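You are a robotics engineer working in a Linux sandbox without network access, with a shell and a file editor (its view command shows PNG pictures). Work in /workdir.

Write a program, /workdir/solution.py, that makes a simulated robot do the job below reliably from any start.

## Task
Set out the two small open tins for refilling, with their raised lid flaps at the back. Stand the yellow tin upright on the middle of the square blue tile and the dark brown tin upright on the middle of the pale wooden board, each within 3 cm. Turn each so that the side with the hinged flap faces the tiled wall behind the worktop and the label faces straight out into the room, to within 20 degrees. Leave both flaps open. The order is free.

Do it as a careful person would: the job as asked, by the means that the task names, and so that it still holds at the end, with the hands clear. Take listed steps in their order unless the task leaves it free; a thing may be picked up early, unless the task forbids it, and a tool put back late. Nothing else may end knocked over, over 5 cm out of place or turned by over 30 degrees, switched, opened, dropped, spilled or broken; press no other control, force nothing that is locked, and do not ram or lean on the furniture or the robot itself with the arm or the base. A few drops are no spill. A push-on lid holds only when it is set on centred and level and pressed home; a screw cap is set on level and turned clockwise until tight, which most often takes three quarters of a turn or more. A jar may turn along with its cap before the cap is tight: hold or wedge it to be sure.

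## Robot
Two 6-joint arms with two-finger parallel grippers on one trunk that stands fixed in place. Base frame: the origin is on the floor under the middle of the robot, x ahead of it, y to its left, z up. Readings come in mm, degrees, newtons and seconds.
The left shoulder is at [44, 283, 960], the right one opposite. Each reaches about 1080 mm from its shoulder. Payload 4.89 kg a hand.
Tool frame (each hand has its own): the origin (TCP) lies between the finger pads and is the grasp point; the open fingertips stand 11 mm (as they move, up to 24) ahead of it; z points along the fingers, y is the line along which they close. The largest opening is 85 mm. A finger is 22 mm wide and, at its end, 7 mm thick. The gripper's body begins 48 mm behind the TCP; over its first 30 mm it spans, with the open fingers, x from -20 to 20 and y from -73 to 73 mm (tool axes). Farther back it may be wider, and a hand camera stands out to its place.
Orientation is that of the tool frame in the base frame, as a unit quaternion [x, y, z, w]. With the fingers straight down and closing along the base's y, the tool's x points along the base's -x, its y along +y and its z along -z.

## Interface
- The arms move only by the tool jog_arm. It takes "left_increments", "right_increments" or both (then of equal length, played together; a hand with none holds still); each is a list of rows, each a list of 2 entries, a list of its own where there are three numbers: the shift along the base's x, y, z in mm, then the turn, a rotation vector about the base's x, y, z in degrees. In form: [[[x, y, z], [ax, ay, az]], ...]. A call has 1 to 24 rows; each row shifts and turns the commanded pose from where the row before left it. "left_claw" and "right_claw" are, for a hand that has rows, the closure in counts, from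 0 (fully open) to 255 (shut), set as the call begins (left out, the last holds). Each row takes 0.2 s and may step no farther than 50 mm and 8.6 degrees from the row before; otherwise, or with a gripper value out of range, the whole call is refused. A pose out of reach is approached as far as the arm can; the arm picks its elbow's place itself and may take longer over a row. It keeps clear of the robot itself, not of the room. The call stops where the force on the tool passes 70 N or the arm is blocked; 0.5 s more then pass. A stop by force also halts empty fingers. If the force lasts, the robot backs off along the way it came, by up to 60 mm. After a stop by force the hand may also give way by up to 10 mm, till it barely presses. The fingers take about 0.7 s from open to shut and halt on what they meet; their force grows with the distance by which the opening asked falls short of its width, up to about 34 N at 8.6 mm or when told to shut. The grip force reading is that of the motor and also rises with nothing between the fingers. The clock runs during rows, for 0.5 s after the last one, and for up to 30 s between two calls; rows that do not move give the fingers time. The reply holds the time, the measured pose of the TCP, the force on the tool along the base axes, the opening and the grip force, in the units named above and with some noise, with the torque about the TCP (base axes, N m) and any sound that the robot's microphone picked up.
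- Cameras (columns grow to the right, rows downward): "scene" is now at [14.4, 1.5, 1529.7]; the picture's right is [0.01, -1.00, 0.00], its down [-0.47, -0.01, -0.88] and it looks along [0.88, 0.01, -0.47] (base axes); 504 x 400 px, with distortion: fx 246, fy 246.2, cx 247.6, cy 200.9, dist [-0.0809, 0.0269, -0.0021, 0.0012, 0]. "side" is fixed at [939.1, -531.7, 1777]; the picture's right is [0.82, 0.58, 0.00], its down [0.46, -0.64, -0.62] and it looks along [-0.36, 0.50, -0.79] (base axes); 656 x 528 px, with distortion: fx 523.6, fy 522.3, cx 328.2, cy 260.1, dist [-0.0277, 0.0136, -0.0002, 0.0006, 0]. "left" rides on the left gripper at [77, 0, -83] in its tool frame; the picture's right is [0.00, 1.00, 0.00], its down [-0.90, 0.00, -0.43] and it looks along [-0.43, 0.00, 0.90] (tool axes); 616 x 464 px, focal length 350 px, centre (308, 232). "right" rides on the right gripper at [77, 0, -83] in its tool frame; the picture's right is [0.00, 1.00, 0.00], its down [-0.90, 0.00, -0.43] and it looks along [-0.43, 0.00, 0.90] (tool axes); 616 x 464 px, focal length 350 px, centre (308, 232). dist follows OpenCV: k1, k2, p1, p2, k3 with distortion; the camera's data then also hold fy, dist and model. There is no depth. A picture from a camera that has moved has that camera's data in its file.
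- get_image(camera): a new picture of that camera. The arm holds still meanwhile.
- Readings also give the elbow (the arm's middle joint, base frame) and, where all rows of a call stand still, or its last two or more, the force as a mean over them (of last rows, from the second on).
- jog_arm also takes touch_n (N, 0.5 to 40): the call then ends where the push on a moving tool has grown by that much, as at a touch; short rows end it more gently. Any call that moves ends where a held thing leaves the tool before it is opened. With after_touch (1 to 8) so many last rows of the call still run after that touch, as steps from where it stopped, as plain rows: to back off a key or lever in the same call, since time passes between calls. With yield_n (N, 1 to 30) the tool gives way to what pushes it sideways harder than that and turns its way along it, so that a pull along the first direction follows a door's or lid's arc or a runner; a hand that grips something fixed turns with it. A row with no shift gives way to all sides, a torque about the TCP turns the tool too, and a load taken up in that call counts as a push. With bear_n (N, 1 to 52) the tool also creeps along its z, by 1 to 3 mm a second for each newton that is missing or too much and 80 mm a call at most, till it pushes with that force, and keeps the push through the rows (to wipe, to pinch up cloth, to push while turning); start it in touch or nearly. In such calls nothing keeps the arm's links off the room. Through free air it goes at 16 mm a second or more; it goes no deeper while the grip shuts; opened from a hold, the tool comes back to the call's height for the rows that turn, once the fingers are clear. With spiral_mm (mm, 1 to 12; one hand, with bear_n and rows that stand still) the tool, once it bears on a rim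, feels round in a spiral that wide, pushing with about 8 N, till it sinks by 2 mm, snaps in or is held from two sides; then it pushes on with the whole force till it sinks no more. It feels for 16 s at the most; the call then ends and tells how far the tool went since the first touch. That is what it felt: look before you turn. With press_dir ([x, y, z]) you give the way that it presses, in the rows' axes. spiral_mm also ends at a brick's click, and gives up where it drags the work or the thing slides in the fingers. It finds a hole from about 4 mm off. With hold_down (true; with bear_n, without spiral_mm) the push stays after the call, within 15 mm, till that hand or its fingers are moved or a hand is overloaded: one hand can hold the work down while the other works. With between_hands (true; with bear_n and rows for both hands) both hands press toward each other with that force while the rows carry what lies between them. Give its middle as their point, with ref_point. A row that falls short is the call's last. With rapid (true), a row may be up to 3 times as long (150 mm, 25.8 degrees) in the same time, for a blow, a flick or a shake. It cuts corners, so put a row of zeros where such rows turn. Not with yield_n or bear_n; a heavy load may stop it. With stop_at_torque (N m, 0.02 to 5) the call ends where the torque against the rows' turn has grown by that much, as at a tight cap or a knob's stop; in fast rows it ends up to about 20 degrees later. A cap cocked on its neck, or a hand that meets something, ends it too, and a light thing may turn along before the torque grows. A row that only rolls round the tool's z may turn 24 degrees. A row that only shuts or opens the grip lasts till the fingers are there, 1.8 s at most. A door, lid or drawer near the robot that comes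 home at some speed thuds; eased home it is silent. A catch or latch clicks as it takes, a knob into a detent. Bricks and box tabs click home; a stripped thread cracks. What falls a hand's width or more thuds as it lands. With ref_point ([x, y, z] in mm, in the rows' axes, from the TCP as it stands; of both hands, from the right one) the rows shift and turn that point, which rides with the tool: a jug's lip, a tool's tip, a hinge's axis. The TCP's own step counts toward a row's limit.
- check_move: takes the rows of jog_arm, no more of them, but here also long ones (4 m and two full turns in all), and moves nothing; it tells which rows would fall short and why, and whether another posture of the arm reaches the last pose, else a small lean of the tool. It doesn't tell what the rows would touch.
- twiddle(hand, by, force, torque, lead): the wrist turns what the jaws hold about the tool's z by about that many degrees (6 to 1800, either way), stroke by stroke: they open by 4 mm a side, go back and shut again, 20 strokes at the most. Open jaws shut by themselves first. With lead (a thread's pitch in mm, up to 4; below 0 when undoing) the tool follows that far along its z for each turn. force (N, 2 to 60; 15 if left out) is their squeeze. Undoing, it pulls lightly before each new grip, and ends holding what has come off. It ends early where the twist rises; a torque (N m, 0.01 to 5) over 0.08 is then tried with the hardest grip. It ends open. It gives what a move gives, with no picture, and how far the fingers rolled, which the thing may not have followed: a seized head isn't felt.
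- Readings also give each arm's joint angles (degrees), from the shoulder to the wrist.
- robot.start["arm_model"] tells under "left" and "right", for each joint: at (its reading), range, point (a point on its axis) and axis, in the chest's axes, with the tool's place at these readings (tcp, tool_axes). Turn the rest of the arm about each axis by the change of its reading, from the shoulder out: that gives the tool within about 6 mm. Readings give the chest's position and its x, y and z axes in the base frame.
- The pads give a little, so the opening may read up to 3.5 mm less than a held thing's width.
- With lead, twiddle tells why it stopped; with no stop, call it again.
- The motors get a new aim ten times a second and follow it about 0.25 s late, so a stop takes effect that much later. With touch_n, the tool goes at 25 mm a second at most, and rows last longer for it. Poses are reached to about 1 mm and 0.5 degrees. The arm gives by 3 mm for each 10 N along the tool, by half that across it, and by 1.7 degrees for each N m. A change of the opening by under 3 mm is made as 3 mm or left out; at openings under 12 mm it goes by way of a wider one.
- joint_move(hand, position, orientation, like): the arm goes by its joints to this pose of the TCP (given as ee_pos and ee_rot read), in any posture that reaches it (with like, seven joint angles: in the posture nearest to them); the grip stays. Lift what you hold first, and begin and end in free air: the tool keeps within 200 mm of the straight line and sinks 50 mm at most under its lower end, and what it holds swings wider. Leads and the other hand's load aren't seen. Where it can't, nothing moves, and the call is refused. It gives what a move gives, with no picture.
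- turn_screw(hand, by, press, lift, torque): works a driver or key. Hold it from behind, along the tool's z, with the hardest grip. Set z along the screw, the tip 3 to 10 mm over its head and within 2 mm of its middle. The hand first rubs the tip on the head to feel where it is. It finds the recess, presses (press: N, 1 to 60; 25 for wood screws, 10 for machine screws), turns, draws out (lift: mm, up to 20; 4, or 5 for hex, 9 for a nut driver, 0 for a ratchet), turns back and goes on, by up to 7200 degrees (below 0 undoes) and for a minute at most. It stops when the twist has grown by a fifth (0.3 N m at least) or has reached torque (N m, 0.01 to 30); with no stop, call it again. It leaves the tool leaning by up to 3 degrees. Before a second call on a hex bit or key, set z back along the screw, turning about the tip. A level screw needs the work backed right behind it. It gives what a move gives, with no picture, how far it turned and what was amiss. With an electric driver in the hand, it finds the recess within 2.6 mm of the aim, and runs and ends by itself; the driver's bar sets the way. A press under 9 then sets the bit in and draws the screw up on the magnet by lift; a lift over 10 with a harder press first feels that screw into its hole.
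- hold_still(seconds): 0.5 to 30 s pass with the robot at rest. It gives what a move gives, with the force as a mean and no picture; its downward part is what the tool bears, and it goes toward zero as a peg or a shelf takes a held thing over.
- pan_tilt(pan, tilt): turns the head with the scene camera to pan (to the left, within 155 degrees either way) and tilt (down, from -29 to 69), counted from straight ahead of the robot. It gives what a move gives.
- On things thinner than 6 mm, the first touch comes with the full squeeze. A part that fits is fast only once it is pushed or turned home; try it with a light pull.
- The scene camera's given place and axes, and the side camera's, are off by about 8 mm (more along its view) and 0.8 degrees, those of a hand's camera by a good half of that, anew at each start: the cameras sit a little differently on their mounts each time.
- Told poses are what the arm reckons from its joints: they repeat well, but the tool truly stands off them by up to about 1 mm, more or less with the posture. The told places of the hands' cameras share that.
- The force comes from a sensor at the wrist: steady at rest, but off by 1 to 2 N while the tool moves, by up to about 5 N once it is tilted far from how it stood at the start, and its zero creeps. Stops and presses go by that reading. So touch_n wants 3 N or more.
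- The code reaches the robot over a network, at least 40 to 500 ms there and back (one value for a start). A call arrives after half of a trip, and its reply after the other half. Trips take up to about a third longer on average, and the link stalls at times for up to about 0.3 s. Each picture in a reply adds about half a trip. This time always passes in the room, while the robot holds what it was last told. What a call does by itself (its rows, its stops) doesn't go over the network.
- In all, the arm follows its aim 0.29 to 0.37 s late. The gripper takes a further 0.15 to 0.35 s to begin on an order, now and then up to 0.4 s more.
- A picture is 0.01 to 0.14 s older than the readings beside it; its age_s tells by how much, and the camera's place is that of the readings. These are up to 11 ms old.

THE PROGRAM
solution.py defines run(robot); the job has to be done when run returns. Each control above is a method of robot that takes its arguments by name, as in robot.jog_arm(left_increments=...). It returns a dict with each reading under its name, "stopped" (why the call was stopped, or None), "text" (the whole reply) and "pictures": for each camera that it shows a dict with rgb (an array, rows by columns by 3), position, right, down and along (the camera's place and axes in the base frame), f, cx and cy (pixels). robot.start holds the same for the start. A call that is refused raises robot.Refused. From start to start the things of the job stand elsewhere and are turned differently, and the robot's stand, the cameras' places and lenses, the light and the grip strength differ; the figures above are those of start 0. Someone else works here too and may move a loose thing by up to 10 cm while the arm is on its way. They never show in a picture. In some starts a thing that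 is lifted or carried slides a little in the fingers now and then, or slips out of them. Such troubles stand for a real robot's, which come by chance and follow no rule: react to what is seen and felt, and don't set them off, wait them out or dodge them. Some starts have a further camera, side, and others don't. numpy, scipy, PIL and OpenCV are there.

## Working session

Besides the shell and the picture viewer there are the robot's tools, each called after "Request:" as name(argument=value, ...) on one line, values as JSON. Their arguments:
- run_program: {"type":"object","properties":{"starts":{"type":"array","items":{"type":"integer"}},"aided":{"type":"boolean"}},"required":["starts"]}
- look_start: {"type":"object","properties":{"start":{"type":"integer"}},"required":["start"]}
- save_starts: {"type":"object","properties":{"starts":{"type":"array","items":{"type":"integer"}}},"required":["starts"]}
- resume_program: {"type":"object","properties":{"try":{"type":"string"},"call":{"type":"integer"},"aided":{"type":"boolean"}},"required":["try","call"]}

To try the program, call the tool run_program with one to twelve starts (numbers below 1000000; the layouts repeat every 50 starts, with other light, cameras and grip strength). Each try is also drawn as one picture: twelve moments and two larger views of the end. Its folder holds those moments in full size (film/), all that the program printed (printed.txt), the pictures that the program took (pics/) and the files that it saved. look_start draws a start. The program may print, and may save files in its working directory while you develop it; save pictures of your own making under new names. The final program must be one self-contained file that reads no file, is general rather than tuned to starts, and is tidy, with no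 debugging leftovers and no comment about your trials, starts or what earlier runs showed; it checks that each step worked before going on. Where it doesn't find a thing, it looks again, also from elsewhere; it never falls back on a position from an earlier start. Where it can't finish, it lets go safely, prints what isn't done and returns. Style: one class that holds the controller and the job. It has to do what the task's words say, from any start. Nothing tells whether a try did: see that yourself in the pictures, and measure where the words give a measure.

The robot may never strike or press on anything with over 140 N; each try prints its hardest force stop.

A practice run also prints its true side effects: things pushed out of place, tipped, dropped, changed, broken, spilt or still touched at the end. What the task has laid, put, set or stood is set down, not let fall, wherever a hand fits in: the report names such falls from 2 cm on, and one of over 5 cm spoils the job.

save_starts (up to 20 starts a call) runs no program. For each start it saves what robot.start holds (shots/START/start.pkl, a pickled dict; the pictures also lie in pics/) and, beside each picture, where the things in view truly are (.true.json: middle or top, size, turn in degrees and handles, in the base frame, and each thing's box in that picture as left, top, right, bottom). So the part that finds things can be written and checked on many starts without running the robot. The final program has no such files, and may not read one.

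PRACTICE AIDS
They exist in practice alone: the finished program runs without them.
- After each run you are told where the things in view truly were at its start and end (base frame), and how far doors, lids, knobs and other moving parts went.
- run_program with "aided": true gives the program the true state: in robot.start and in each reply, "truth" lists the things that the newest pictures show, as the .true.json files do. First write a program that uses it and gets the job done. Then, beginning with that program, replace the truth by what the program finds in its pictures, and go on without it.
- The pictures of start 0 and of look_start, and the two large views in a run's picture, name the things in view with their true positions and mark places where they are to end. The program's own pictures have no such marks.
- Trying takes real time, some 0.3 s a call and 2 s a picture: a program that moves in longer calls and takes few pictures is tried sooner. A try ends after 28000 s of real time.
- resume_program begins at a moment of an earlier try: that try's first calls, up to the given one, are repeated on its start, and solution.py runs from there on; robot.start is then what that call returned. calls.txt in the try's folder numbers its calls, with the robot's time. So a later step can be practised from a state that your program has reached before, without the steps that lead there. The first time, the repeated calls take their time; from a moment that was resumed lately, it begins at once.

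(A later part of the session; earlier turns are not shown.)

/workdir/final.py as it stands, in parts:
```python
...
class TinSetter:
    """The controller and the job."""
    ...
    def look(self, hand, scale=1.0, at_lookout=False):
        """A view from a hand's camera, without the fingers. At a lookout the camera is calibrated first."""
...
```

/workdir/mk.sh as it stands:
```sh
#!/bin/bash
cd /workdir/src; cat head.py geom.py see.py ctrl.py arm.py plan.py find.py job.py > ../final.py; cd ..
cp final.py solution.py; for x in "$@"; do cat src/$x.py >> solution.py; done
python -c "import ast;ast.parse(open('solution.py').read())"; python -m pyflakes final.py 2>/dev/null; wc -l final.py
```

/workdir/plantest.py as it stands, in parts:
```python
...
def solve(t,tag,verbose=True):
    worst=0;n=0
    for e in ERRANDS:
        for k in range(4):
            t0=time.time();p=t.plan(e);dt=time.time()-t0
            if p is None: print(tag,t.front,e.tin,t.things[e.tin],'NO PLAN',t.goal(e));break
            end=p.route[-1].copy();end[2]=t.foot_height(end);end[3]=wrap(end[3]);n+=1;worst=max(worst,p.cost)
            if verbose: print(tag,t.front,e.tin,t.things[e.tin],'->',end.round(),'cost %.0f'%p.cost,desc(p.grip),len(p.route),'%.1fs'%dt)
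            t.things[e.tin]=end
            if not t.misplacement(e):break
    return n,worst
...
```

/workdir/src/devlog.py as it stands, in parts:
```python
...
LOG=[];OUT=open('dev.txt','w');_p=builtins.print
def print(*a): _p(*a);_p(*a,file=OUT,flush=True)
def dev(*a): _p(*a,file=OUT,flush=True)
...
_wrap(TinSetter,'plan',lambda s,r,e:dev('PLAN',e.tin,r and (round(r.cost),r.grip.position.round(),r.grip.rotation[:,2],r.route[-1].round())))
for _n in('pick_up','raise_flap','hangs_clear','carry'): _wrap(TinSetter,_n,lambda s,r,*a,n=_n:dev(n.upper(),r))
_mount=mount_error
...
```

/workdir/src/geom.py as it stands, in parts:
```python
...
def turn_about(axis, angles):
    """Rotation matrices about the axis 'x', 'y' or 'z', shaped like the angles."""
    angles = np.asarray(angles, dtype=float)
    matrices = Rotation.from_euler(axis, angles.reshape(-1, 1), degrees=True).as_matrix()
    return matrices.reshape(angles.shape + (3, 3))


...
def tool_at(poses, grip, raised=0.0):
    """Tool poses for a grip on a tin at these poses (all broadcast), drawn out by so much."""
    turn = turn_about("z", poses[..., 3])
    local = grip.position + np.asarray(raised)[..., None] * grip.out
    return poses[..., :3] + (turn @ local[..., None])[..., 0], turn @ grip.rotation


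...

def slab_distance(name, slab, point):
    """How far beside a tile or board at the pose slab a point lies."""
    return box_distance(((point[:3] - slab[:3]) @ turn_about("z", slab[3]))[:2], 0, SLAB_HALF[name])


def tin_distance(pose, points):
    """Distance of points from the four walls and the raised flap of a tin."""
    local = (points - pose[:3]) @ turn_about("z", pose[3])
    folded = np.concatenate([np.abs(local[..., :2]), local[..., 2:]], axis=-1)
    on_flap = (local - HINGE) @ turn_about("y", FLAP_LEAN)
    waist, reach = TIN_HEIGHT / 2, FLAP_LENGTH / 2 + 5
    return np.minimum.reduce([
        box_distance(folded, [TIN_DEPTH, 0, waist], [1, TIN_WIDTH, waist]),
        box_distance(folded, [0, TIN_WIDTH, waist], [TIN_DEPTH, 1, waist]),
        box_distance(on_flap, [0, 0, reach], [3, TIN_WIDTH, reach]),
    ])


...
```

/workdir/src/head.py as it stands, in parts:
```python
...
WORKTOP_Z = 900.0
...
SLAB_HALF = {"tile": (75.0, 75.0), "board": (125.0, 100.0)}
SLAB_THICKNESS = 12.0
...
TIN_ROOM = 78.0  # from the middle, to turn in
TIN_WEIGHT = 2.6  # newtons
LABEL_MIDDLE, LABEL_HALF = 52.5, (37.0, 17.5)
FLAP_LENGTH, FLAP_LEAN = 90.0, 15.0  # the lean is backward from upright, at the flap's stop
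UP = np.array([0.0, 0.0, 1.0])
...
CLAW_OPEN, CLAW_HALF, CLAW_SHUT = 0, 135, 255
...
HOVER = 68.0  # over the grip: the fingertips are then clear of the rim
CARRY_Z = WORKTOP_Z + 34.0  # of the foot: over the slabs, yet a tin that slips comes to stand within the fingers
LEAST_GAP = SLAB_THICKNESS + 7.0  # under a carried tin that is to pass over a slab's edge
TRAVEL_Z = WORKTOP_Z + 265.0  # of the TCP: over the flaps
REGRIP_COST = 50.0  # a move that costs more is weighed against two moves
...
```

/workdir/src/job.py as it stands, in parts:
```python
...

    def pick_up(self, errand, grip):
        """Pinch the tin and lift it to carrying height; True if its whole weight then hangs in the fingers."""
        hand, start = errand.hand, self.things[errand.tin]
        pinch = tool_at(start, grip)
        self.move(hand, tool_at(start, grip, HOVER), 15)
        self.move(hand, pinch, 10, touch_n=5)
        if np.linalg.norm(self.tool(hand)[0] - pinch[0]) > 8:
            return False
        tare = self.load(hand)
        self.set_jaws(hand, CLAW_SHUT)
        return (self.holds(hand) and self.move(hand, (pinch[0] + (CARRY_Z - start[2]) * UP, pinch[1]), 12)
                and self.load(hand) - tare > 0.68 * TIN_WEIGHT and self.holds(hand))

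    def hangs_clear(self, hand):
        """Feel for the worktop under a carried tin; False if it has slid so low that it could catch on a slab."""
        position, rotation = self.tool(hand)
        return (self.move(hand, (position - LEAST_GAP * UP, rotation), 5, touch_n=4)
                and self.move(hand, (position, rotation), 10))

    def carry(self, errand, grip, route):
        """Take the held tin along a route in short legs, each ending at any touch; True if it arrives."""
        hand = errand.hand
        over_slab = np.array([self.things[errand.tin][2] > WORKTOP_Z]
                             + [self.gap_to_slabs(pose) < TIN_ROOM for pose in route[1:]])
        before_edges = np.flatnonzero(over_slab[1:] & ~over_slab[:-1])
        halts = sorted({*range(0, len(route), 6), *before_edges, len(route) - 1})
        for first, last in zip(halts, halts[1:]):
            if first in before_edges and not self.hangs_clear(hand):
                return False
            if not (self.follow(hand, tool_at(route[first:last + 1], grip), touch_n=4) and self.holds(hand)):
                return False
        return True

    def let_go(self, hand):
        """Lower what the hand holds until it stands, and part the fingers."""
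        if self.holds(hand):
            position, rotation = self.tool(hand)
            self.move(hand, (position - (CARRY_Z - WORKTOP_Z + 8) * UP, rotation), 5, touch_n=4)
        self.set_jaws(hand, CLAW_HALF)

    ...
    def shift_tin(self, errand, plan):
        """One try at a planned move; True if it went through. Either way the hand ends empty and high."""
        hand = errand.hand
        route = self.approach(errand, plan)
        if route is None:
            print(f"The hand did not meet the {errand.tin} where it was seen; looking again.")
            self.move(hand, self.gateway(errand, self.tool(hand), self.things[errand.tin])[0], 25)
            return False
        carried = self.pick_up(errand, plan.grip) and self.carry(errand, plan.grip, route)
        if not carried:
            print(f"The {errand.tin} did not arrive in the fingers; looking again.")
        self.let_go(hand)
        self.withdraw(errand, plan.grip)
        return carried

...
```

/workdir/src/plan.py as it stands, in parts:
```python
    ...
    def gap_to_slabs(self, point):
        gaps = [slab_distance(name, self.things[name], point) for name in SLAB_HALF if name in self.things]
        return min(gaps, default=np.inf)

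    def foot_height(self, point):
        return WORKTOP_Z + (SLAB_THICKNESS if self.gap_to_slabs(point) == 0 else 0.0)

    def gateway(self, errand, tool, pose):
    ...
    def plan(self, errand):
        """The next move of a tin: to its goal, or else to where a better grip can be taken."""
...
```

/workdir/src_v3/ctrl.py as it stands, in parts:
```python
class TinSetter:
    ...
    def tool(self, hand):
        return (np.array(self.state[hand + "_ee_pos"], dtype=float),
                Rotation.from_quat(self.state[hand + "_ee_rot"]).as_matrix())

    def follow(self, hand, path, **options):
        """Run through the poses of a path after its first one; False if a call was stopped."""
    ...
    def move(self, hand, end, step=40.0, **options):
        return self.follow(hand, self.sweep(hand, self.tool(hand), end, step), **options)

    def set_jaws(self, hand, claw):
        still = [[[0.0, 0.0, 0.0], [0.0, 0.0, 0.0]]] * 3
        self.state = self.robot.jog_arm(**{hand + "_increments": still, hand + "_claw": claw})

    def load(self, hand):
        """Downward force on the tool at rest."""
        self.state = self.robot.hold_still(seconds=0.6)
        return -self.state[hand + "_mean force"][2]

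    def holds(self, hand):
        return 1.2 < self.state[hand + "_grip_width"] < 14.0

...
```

```bash
cd /workdir && python - <<'EOF'
p='src/head.py';s=open(p).read()
s=s.replace('''TIN_WEIGHT = 2.6  # newtons
''','')
s=s.replace('''LEAST_GAP = SLAB_THICKNESS + 7.0  # under a carried tin that is to pass over a slab's edge
''','''DIP = SLAB_THICKNESS + 3.0  # a carried tin that can be lowered so far without a touch clears a slab
EDGE_LEG, FREE_LEG = 28.0, 160.0  # the longest ways between two such dips, by a slab's edge and elsewhere
''')
s=s.replace("CARRY_Z = WORKTOP_Z + 34.0","CARRY_Z = WORKTOP_Z + 37.0")
open(p,'w').write(s)

p='src/geom.py';s=open(p).read()
old=s[s.index("def slab_distance"):s.index("def tin_distance")]
s=s.replace(old,'''def slab_distance(name, slab, point):
    """How far beside a tile or board at the pose slab a point lies; below zero within its outline."""
    beyond = np.abs((point[:3] - slab[:3]) @ turn_about("z", slab[3]))[:2] - SLAB_HALF[name]
    return np.linalg.norm(np.maximum(beyond, 0.0)) + min(beyond.max(), 0.0)


''')
open(p,'w').write(s)

p='src/plan.py';s=open(p).read()
s=s.replace("self.gap_to_slabs(point) == 0 else 0.0)\n","""self.gap_to_slabs(point) <= 0 else 0.0)

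    def by_edge(self, pose):
        \"\"\"Whether a tin here may be partly over a slab, and so could not stand flat.\"\"\"
        return -15 < self.gap_to_slabs(pose) < TIN_ROOM

    def legs(self, route):
        \"\"\"Cut a route into legs, each given by its first and last index.\"\"\"
        first, way = 0, 0.0
        for index, (start, end) in enumerate(zip(route, route[1:])):
            step = np.linalg.norm((end - start)[:2]) + TIN_ROOM * np.radians(abs(end[3] - start[3]))
            if index > first and way + step > (EDGE_LEG if self.by_edge(start) or self.by_edge(end) else FREE_LEG):
                yield first, index
                first, way = index, 0.0
            way += step
        yield first, len(route) - 1
""")
open(p,'w').write(s)

p='src/ctrl.py';s=open(p).read()
s=s.replace(s[s.index("    def load(self"):s.index("    def holds(self")],"")
open(p,'w').write(s)

p='src/job.py';s=open(p).read()
old=s[s.index("    def pick_up"):s.index("    def let_go")]
s=s.replace(old,'''    def pick_up(self, errand, grip):
        """Pinch the tin and lift it to carrying height; True if it is then between the fingers."""
        hand, start = errand.hand, self.things[errand.tin]
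        pinch = tool_at(start, grip)
        self.move(hand, tool_at(start, grip, HOVER), 15)
        self.move(hand, pinch, 10, touch_n=5)
        if np.linalg.norm(self.tool(hand)[0] - pinch[0]) > 8:
            return False
        self.set_jaws(hand, CLAW_SHUT)
        return (self.holds(hand) and self.move(hand, (pinch[0] + (CARRY_Z - start[2]) * UP, pinch[1]), 12)
                and self.holds(hand))

    def carry(self, hand, grip, route):
        """Take the held tin along a route; True if it arrives.

        A tin that has slid low in the fingers would shove a slab away unfelt, so it is dipped before
        each leg. If it touches down, it is left for a new grip where it can stand flat, else held higher.
        """
        higher = np.zeros(4)
        for first, last in self.legs(route):
            position, rotation = tool_at(route[first] + higher, grip)
            if not self.move(hand, (position - DIP * UP, rotation), 5, touch_n=4):
                if first == 0 or not self.by_edge(route[first]):
                    return False
                higher[2] += self.tool(hand)[0][2] + DIP + 5 - position[2]
            leg = route[[first, *range(first, last + 1)]] + higher
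            if not (self.holds(hand) and self.follow(hand, tool_at(leg, grip), touch_n=8)):
                return False
        return self.holds(hand)

''')
s=s.replace("self.carry(errand, plan.grip, route)","self.carry(hand, plan.grip, route)")
open(p,'w').write(s)
p='src/devlog.py';s=open(p).read()
s=s.replace("'hangs_clear',","")
open(p,'w').write(s)
s=open('plantest.py').read().replace("len(p.route),'%.1fs'%dt)","len(p.route),'legs',len(list(t.legs(p.route))),'%.1fs'%dt)");open('plantest.py','w').write(s)
EOF
./mk.sh devlog && python plantest.py > /tmp/plan_new.txt; grep -c "NO PLAN" /tmp/plan_new.txt; grep -o "legs [0-9]*" /tmp/plan_new.txt | awk '{print $2}' | sort -n | uniq -c | tr '\n' ';'; echo; awk '{for(i=1;i<=NF;i++) if($i=="legs" && $(i+1)>16) print}' /tmp/plan_new.txt
python - <<'EOF'
import glob,re,numpy as np
S=[];B=[]
for f in glob.glob('/workdir/runs/01[2-5]_*/dev.txt'):
    L=open(f).read().split('\n')
    for i,l in enumerate(L):
        if re.search(r'fit (yellow|brown) tin 2 1 ',l):
            m=re.search(r's (\S+) m (\S+) w (\S+)',L[i-2]);S.append([float(x) for x in m.groups()])
            m=re.search(r's (\S+) m (\S+) w (\S+)',L[i-1]);B.append([float(x) for x in m.groups()])
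for A in(S,B): print(len(A),np.percentile(A,[0,1,5,50],axis=0).round(2).T.tolist())
EOF
```

```text
867 final.py
0
      4 1;      2 2;      3 6;      9 7;     10 8;     10 9;      6 10;      5 11;      2 12;      6 13;      2 14;      1 15;      1 16;      2 17;      1 18;      1 21;      1 23;
7 685 yellow tin [ 954. -323.  900.   95.] -> [ 928. -169.  912.    0.] cost 38 p[15. 52. 80.] lean 23 31 legs 21 0.0s
12 635.0 yellow tin [ 864. -418.  900. -175.] -> [ 732. -238.  912.    0.] cost 76 p[-44.   0.  78.] lean 15 33 legs 17 1.4s
17 635.0 yellow tin [ 858. -494.  900. -116.] -> [ 921. -244.  912.    0.] cost 18 p[  6. -52.  78.] lean 15 34 legs 18 0.0s
20 685 brown tin [715. 225. 900. 164.] -> [760.  20. 912.   0.] cost 11 p[-44.   0.  78.] lean 0 31 legs 17 0.1s
21 685 yellow tin [ 924. -378.  900. -120.] -> [ 937. -209.  912.    0.] cost 30 p[-44.   0.  78.] lean 15 34 legs 23 0.0s
296 [[0.62, 0.63, 0.65, 0.8], [0.09, 0.11, 0.14, 0.3], [0.55, 0.61, 0.63, 0.77]]
296 [[0.47, 0.61, 0.64, 0.94], [0.21, 0.23, 0.25, 0.36], [0.39, 0.48, 0.62, 0.91]]
```

```bash
cd /workdir && cat > src/dev_mishap.py <<'EOF'


# ---- forced mishaps: the fingers part for a moment right after a dip, at a chosen distance from the slab
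_carry=TinSetter.carry;_follow=TinSetter.follow;_S={'n':0,'grip':None,'done':set()}
def carry(self,hand,grip,route):
    _S['grip']=grip;r=_carry(self,hand,grip,route);_S['grip']=None;return r
def follow(self,hand,path,**o):
    g=_S['grip']
    if g is not None and o.get('touch_n')==8 and hand not in _S['done']:
        foot=path[0][1]-path[1][1]@g.rotation.T@g.position;gap=self.gap_to_slabs(foot)
        k=int(abs(self.robot.start['left_ee_pos'][0])*10+(hand=='left')*2)%4
        if gap<(80,62,45,25)[k]:
            _S['done'].add(hand)
            _follow(self,hand,(path[0][:2],path[1][:2]))
            self.set_jaws(hand,228);self.set_jaws(hand,CLAW_SHUT)
            self.look(hand);dev('MISHAP',hand,'gap %.0f'%gap,[(x['centre'],x['tilt']) for x in LOG[-1]['truth'] or [] if x['name']=='kitchen caddy'])
    return _follow(self,hand,path,**o)
TinSetter.carry=carry;TinSetter.follow=follow
EOF
./mk.sh devlog dev_mishap
```

```text
867 final.py
```

Request:
run_program(starts=[2,4,5,8,11,14], aided=true)

```text
start 2: the program ran to its end; ended at 195 s after 108 calls; force stops 0; side effects: none; picture: runs/017_start2/film.png
truly, at the start (base frame, mm): kitchen caddy middle [665.0, 400.0, 955.0], turned -43.0 degrees; floured board middle [788.0, 10.0, 906.0], turned -179.0 degrees; kitchen caddy middle [696.0, -380.0, 955.0], turned -172.0 degrees; tile trivet middle [886.0, -376.0, 906.0], turned 72.0 degrees; kitchen caddy lid middle [704.0, -439.0, 1056.0], turned to 105.0 degrees (shut 0.0, open 105.0); kitchen caddy lid middle [705.0, 443.0, 1056.0], turned to 105.0 degrees (shut 0.0, open 105.0); capsule coffee machine brew lever middle [863.0, 311.0, 1123.0], turned to -24.0 degrees (shut -24.0, open 24.0); gas cooker oven lamp button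 middle [559.0, -555.0, 822.0], slid to -0.0 (shut 0.0, open 4.0); capsule coffee machine lid middle [941.0, 345.0, 1187.0], turned to -0.0 degrees (shut 0.0, open 80.0); gas cooker large ring knob middle [552.0, -640.0, 834.0], turned to 0.0 degrees (shut 0.0, open 160.0)
truly, at the end (base frame, mm): kitchen caddy middle [794.0, 7.0, 967.0], turned -90.0 degrees; floured board middle [788.0, 10.0, 906.0], turned -179.0 degrees; kitchen caddy middle [887.0, -370.0, 967.0], turned -90.0 degrees; tile trivet middle [895.0, -377.0, 906.0], turned 76.0 degrees; capsule coffee machine brew lever middle [863.0, 311.0, 1123.0], turned to -24.0 degrees (shut -24.0, open 24.0); capsule coffee machine lid middle [941.0, 345.0, 1187.0], turned to -0.0 degrees (shut 0.0, open 80.0)
truly, parts that move: kitchen caddy lid turns from 0 (shut) to 105 (open) degrees: 105 at the start, 105 to 105 on the way, 105 at the end; kitchen caddy lid turns from 0 (shut) to 105 (open) degrees: 105 at the start, 105 to 105 on the way, 105 at the end; capsule coffee machine brew lever turns from -24 (shut) to 24 (open) degrees: -24 at the start, -24 to -24 on the way, -24 at the end; gas cooker oven lamp button slides from 0 (shut) to 4 (open) mm: -0 at the start, -0 to -0 on the way, -0 at the end; capsule coffee machine lid turns from 0 (shut) to 80 (open) degrees: -0 at the start, -0 to -0 on the way, -0 at the end; gas cooker large ring knob turns from 0 (shut) to 160 (open) degrees: 0 at the start, 0 to 0 on the way, 0 at the end; capsule coffee machine power button slides from 0 (shut) to 4 (open) mm: -0 at the start, -0 to -0 on the way, -0 at the end; microwave time dial turns from 0 (shut) to 330 (open) degrees: 0 at the start, 0 to 0 on the way, 0 at the end
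The brown tin did not arrive in the fingers; looking again.
Done: the yellow tin stands on the tile.
Done: the brown tin stands on the board.

start 4: the program ran to its end; ended at 207 s after 119 calls; force stops 0; side effects: none; picture: runs/017_start4/film.png
truly, at the start (base frame, mm): kitchen caddy middle [752.0, 219.0, 955.0], turned 81.0 degrees; floured board middle [860.0, 20.0, 906.0], turned -180.0 degrees; kitchen caddy middle [927.0, -395.0, 955.0], turned -100.0 degrees; tile trivet middle [858.0, -207.0, 906.0], turned -119.0 degrees; kitchen caddy lid middle [693.0, 228.0, 1056.0], turned to 105.0 degrees (shut 0.0, open 105.0); gas cooker oven lamp button middle [659.0, -555.0, 822.0], slid to -0.0 (shut 0.0, open 4.0)
truly, at the end (base frame, mm): kitchen caddy middle [755.0, 168.0, 963.0], turned 39.0 degrees; floured board middle [860.0, 19.0, 906.0], turned -180.0 degrees; kitchen caddy middle [858.0, -212.0, 967.0], turned -89.0 degrees; tile trivet middle [858.0, -207.0, 906.0], turned -119.0 degrees; kitchen caddy lid middle [706.0, 229.0, 1050.0], turned to 104.9 degrees (shut 0.0, open 105.0)
truly, parts that move: kitchen caddy lid turns from 0 (shut) to 105 (open) degrees: 105 at the start, 104.9 to 105 on the way, 104.9 at the end; gas cooker oven lamp button slides from 0 (shut) to 4 (open) mm: -0 at the start, -0 to -0 on the way, -0 at the end; capsule coffee machine brew lever turns from -24 (shut) to 24 (open) degrees: -24 at the start, -24 to -24 on the way, -24 at the end; capsule coffee machine power button slides from 0 (shut) to 4 (open) mm: -0 at the start, -0 to -0 on the way, -0 at the end; kitchen caddy lid turns from 0 (shut) to 105 (open) degrees: 105 at the start, 105 to 105 on the way, 105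 at the end; kitchen caddy lid turns from 0 (shut) to 105 (open) degrees: 105 at the start, 105 to 105 on the way, 105 at the end; gas stop cock lever turns from 90 (shut) to 0 (open) degrees: 0 at the start, 0 to 0 on the way, 0 at the end; gas cooker large ring knob turns from 0 (shut) to 160 (open) degrees: 0 at the start, 0 to 0 on the way, 0 at the end
The hand did not meet the yellow tin where it was seen; looking again.
The brown tin did not arrive in the fingers; looking again.
Done: the yellow tin stands on the tile.
Not done: the brown tin on the board; it or its place was not found.

start 5: the program ran to its end; ended at 209 s after 113 calls; force stops 0; side effects: none; picture: runs/017_start5/film.png
truly, at the start (base frame, mm): kitchen caddy middle [815.0, 341.0, 955.0], turned -43.0 degrees; floured board middle [903.0, -10.0, 906.0], turned 158.0 degrees; kitchen caddy middle [990.0, -371.0, 955.0], turned 178.0 degrees; tile trivet middle [802.0, -370.0, 906.0], turned 179.0 degrees
truly, at the end (base frame, mm): kitchen caddy middle [898.0, -8.0, 967.0], turned -90.0 degrees; floured board middle [903.0, -10.0, 906.0], turned 158.0 degrees; kitchen caddy middle [797.0, -367.0, 967.0], turned -89.0 degrees; tile trivet middle [802.0, -370.0, 906.0], turned 179.0 degrees; kitchen caddy lid middle [855.0, -366.0, 1068.0], turned to 103.9 degrees (shut 0.0, open 105.0)
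truly, parts that move: kitchen caddy lid turns from 0 (shut) to 105 (open) degrees: 105 at the start, 103.9 to 105 on the way, 103.9 at the end; capsule coffee machine brew lever turns from -24 (shut) to 24 (open) degrees: -24 at the start, -24 to -24 on the way, -24 at the end; capsule coffee machine power button slides from 0 (shut) to 4 (open) mm: -0 at the start, -0 to -0 on the way, -0 at the end; capsule coffee machine lid turns from 0 (shut) to 80 (open) degrees: -0 at the start, -0 to -0 on the way, -0 at the end; microwave time dial turns from 0 (shut) to 330 (open) degrees: 0 at the start, 0 to 0 on the way, 0 at the end; microwave start button slides from 0 (shut) to 2 (open) mm: -0 at the start, -0 to -0 on the way, -0 at the end; gas stop cock lever turns from 90 (shut) to 0 (open) degrees: 0 at the start, 0 to 0 on the way, 0 at the end; gas cooker large ring knob turns from 0 (shut) to 160 (open) degrees: -0 at the start, -0 to -0 on the way, -0 at the end
The hand did not meet the brown tin where it was seen; looking again.
Done: the yellow tin stands on the tile.
Done: the brown tin stands on the board.

start 8: the program ran to its end; ended at 188 s after 109 calls; force stops 0; side effects: none; picture: runs/017_start8/film.png
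truly, at the start (base frame, mm): kitchen caddy middle [821.0, 230.0, 955.0], turned 7.0 degrees; floured board middle [860.0, 20.0, 906.0], turned 180.0 degrees; kitchen caddy middle [784.0, -420.0, 955.0], turned 49.0 degrees; tile trivet middle [845.0, -188.0, 906.0], turned 73.0 degrees; kitchen caddy lid middle [739.0, -381.0, 1056.0], turned to 105.0 degrees (shut 0.0, open 105.0); gas cooker oven lamp button middle [659.0, -555.0, 822.0], slid to -0.0 (shut 0.0, open 4.0)
truly, at the end (base frame, mm): kitchen caddy middle [854.0, 28.0, 967.0], turned -90.0 degrees; floured board middle [860.0, 19.0, 906.0], turned -180.0 degrees; kitchen caddy middle [840.0, -197.0, 967.0], turned -90.0 degrees; tile trivet middle [845.0, -188.0, 906.0], turned 73.0 degrees
truly, parts that move: kitchen caddy lid turns from 0 (shut) to 105 (open) degrees: 105 at the start, 105 to 105 on the way, 105 at the end; gas cooker oven lamp button slides from 0 (shut) to 4 (open) mm: -0 at the start, -0 to -0 on the way, -0 at the end; kitchen caddy lid turns from 0 (shut) to 105 (open) degrees: 105 at the start, 105 to 105 on the way, 105 at the end; kitchen caddy lid turns from 0 (shut) to 105 (open) degrees: 105 at the start, 105 to 105 on the way, 105 at the end; capsule coffee machine brew lever turns from -24 (shut) to 24 (open) degrees: -24 at the start, -24 to -24 on the way, -24 at the end; capsule coffee machine power button slides from 0 (shut) to 4 (open) mm: -0 at the start, -0 to -0 on the way, -0 at the end; capsule coffee machine lid turns from 0 (shut) to 80 (open) degrees: -0 at the start, -0 to -0 on the way, -0 at the end; microwave time dial turns from 0 (shut) to 330 (open) degrees: 0 at the start, 0 to 0 on the way, 0 at the end
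Done: the yellow tin stands on the tile.
Done: the brown tin stands on the board.

start 11: the program ran to its end; ended at 200 s after 113 calls; force stops 0; side effects: none; picture: runs/017_start11/film.png
truly, at the start (base frame, mm): kitchen caddy middle [798.0, 222.0, 955.0], turned -18.0 degrees; floured board middle [860.0, -30.0, 906.0], turned 180.0 degrees; kitchen caddy middle [757.0, -485.0, 955.0], turned -125.0 degrees; tile trivet middle [855.0, -256.0, 906.0], turned 81.0 degrees; kitchen caddy lid middle [817.0, 278.0, 1056.0], turned to 105.0 degrees (shut 0.0, open 105.0); kitchen caddy lid middle [805.0, -520.0, 1056.0], turned to 105.0 degrees (shut 0.0, open 105.0); capsule coffee machine brew lever middle [963.0, 261.0, 1123.0], turned to -24.0 degrees (shut -24.0, open 24.0)
truly, at the end (base frame, mm): kitchen caddy middle [853.0, -31.0, 967.0], turned -90.0 degrees; floured board middle [860.0, -30.0, 906.0], turned -180.0 degrees; kitchen caddy middle [857.0, -259.0, 967.0], turned -90.0 degrees; tile trivet middle [855.0, -256.0, 906.0], turned 81.0 degrees
truly, parts that move: kitchen caddy lid turns from 0 (shut) to 105 (open) degrees: 105 at the start, 105 to 105 on the way, 105 at the end; kitchen caddy lid turns from 0 (shut) to 105 (open) degrees: 105 at the start, 105 to 105 on the way, 105 at the end; capsule coffee machine brew lever turns from -24 (shut) to 24 (open) degrees: -24 at the start, -24 to -24 on the way, -24 at the end; kitchen caddy lid turns from 0 (shut) to 105 (open) degrees: 105 at the start, 105 to 105 on the way, 105 at the end; capsule coffee machine power button slides from 0 (shut) to 4 (open) mm: -0 at the start, -0 to -0 on the way, -0 at the end; capsule coffee machine lid turns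 from 0 (shut) to 80 (open) degrees: -0 at the start, -0 to -0 on the way, -0 at the end; microwave time dial turns from 0 (shut) to 330 (open) degrees: 0 at the start, 0 to 0 on the way, 0 at the end; gas cooker oven lamp button slides from 0 (shut) to 4 (open) mm: -0 at the start, -0 to -0 on the way, -0 at the end
Done: the yellow tin stands on the tile.
Done: the brown tin stands on the board.

start 14: the program ran to its end; ended at 257 s after 130 calls; force stops 0; side effects: none; picture: runs/017_start14/film.png
truly, at the start (base frame, mm): kitchen caddy middle [777.0, 239.0, 955.0], turned -153.0 degrees; floured board middle [860.0, -30.0, 906.0], turned 180.0 degrees; kitchen caddy middle [797.0, -455.0, 955.0], turned -119.0 degrees; tile trivet middle [924.0, -251.0, 906.0], turned -100.0 degrees; kitchen caddy lid middle [804.0, 186.0, 1056.0], turned to 105.0 degrees (shut 0.0, open 105.0); kitchen caddy lid middle [848.0, -484.0, 1056.0], turned to 105.0 degrees (shut 0.0, open 105.0); capsule coffee machine brew lever middle [963.0, 261.0, 1123.0], turned to -24.0 degrees (shut -24.0, open 24.0)
truly, at the end (base frame, mm): kitchen caddy middle [860.0, -25.0, 967.0], turned -89.0 degrees; floured board middle [860.0, -31.0, 906.0], turned -180.0 degrees; kitchen caddy middle [915.0, -250.0, 967.0], turned -90.0 degrees; tile trivet middle [924.0, -251.0, 906.0], turned -101.0 degrees
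truly, parts that move: kitchen caddy lid turns from 0 (shut) to 105 (open) degrees: 105 at the start, 105 to 105 on the way, 105 at the end; kitchen caddy lid turns from 0 (shut) to 105 (open) degrees: 105 at the start, 105 to 105 on the way, 105 at the end; capsule coffee machine brew lever turns from -24 (shut) to 24 (open) degrees: -24 at the start, -24 to -24 on the way, -24 at the end; kitchen caddy lid turns from 0 (shut) to 105 (open) degrees: 105 at the start, 103.5 to 105 on the way, 103.5 at the end; capsule coffee machine power button slides from 0 (shut) to 4 (open) mm: -0 at the start, -0 to -0 on the way, -0 at the end; capsule coffee machine lid turns from 0 (shut) to 80 (open) degrees: -0 at the start, -0 to -0 on the way, -0 at the end; microwave time dial turns from 0 (shut) to 330 (open) degrees: 0 at the start, 0 to 0 on the way, 0 at the end; gas cooker large ring knob turns from 0 (shut) to 160 (open) degrees: -0 at the start, -0 to -0 on the way, -0 at the end
The hand did not meet the yellow tin where it was seen; looking again.
The brown tin did not arrive in the fingers; looking again.
Done: the yellow tin stands on the tile.
Done: the brown tin stands on the board.
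```

```bash
cd /workdir && grep -h "MISHAP" runs/017_*/dev.txt; echo; awk '/PLAN brown/{f=1} f' runs/017_start4/dev.txt | grep -v "pic \|mount" | sed 's/stopped in row/row/; s/the force on the tool changed.*/touch/' | cut -c1-150 | head -42
```

```text
MISHAP right gap 19 [([798.0, 222.0, 955.0], 0), ([779.0, -359.0, 962.0], 8)]
MISHAP left gap 62 [([803.0, 136.0, 961.0], 8), ([857.0, -259.0, 967.0], 0)]
MISHAP right gap 68 [([777.0, 239.0, 955.0], 0), ([816.0, -378.0, 955.0], 0)]
MISHAP left gap 45 [([777.0, 112.0, 963.0], 6), ([915.0, -250.0, 967.0], 0)]
MISHAP right gap 65 [([665.0, 400.0, 955.0], 0), ([739.0, -371.0, 958.0], 2)]
MISHAP left gap 32 [([681.0, 143.0, 963.0], 9), ([887.0, -370.0, 967.0], 0)]
MISHAP right gap 21 []
MISHAP left gap 58 [([768.0, 169.0, 963.0], 10), ([858.0, -212.0, 967.0], 0)]
MISHAP right gap 40 [([815.0, 341.0, 955.0], 0), ([917.0, -367.0, 965.0], 6)]
MISHAP left gap 73 [([803.0, 202.0, 955.0], 0), ([797.0, -367.0, 967.0], 0)]
MISHAP right gap 78 [([821.0, 230.0, 955.0], 0), ([793.0, -333.0, 955.0], 0)]
MISHAP left gap 36 [([823.0, 166.0, 963.0], 8), ([840.0, -197.0, 967.0], 0)]

PLAN brown tin (20, array([-44.,   0.,  78.]), array([-0.  , -0.26, -0.97]), array([854.,  20., 937.,   0.]))
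    jog_arm left 14 {'left_claw': 135} t 99.3 [792.0, 211.0, 1165.2] F [-0.6, -0.4, -0.2] w 40.5 
    jog_arm left 5 {} t 101.0 [792.9, 210.5, 1046.6] F [-0.3, -0.5, 0.3] w 40.5 
      fit brown tin 1 9801 [750. 223. 900. 172.] 15.0 s 0.58 m 0.27 w 0.58
    jog_arm left 1 {} t 102.2 [793.3, 216.4, 1045.2] F [-0.3, -0.5, 0.1] w 40.5 
    jog_arm left 7 {'touch_n': 5} t 105.5 [793.5, 216.7, 978.6] F [-0.7, -0.7, 0.2] w 40.5 
    jog_arm left 3 {'left_claw': 255} t 107.4 [793.6, 216.8, 978.5] F [-0.25, -0.46, 0.19] w 2.7 
    jog_arm left 4 {} t 108.9 [793.7, 216.3, 1015.2] F [-0.4, -0.7, -2.5] w 2.7 
PICK_UP True
    jog_arm left 4 {'touch_n': 4} t 110.3 [794.0, 216.5, 999.3] F [-0.2, -0.9, -2.4] w 2.7 
    jog_arm left 6 {'touch_n': 8} t 114.0 [817.5, 185.2, 1015.2] F [-0.1, -0.5, -2.2] w 2.7 
    jog_arm left 4 {'touch_n': 4} t 115.5 [817.4, 185.9, 1000.0] F [-0.4, -0.5, -2.1] w 2.7 
    jog_arm left 3 {'touch_n': 8} t 117.7 [813.8, 165.8, 1014.9] F [0.0, 0.0, -2.2] w 2.7 
    jog_arm left 3 {'touch_n': 4} t 119.0 [813.2, 165.3, 999.8] F [-0.3, -0.5, -2.0] w 2.7 
    jog_arm left 3 {'touch_n': 8} t 121.1 [807.5, 147.3, 1015.5] F [-0.2, 0.1, -2.0] w 2.7 
    jog_arm left 4 {'touch_n': 4} t 122.6 [808.2, 147.3, 999.8] F [-0.2, -0.5, -2.0] w 2.7 
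    jog_arm left 1 {} t 123.4 [808.0, 146.2, 1014.3] F [-0.3, -0.3, -2.5] w 2.7 
    jog_arm left 3 {'left_claw': 228} t 124.7 [806.8, 146.9, 1015.1] F [-0.19, -0.32, -1.08] w 9.9 
    jog_arm left 3 {'left_claw': 255} t 126.6 [807.3, 147.1, 1015.5] F [0.01, 0.62, 1.51] w 2.7 
MISHAP left gap 58 [([768.0, 169.0, 963.0], 10), ([858.0, -212.0, 967.0], 0)]
    jog_arm left 3 {'touch_n': 8} t 128.4 [805.8, 140.5, 1016.4] F [-0.6, 0.0, 3.4] w 2.7 STOP row 3 (left hand): touch
CARRY False
The brown tin did not arrive in the fingers; looking again.
    jog_arm left 9 {'touch_n': 4} t 129.4 [806.3, 140.4, 1016.1] F [0.5, 1.0, 1.3] w 2.7 STOP row 2 (left hand): touch
    jog_arm left 3 {'left_claw': 135} t 131.3 [806.3, 140.4, 1016.1] F [0.23, -0.24, 0.5] w 39.9 
    jog_arm left 2 {} t 132.4 [806.1, 140.2, 1046.1] F [0.1, -0.2, -0.4] w 39.9 
      fit brown tin 1 9801 [758. 175. 900. 131.] 15.0 s 0.46 m 0.13 w 0.46
    jog_arm left 5 {} t 134.3 [806.2, 140.1, 1164.6] F [-0.3, -0.7, -0.1] w 39.9 
    jog_arm left 8 {'left_claw': 0} t 136.6 [579.5, 200.5, 1380.4] F [0.3, -0.1, 0.3] w 85.2 
      fit worktop front 1 1953 [682. 137. 900.   0.] None s 0.91 m 0.44 w 0.91
      fit brown tin 1 64350 [ 745.  169.  906. -138.] 15.0 s 0.39 m 0.00 w 0.39
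    jog_arm left 4 {} t 138.8 [615.2, 168.4, 1260.2] F [0.4, -0.2, 0.2] w 85.2 
      fit brown tin 2 64350 [746. 177. 906. -50.] -32.0 s 0.41 m 0.03 w 0.41
    jog_arm left 7 {} t 142.0 [640.2, 102.2, 1259.6] F [-0.3, -0.5, 0.1] w 85.2 
      fit brown tin 2 64350 [1057.  512.  906. -135.] 15.0 s 0.53 m 0.06 w 0.40
    jog_arm left 19 {} t 147.1 [865.2, 529.0, 1259.7] F [0.6, -0.3, 0.7] w 85.2 
      fit brown tin 2 64350 [750. 173. 906. 133.] 15.0 s 0.41 m 0.01 w 0.24
    jog_arm left 10 {'left_claw': 0} t 150.9 [539.9, 389.9, 1378.6] F [0.3, -0.2, 0.0] w 85.2 
      fit worktop front 1 1953 [682. 282. 900.   0.] None s 0.97 m 0.51 w 0.97
      fit brown tin 1 64350 [758. 150. 906.  40.] -20.0 s 0.42 m 0.01 w 0.44
    jog_arm left 8 {} t 154.0 [627.5, 149.4, 1260.8] F [0.0, -0.5, 0.0] w 85.2 
      fit brown tin 2 64350 [749. 172. 906. 130.] 15.0 s 0.45 m 0.08 w 0.38
```

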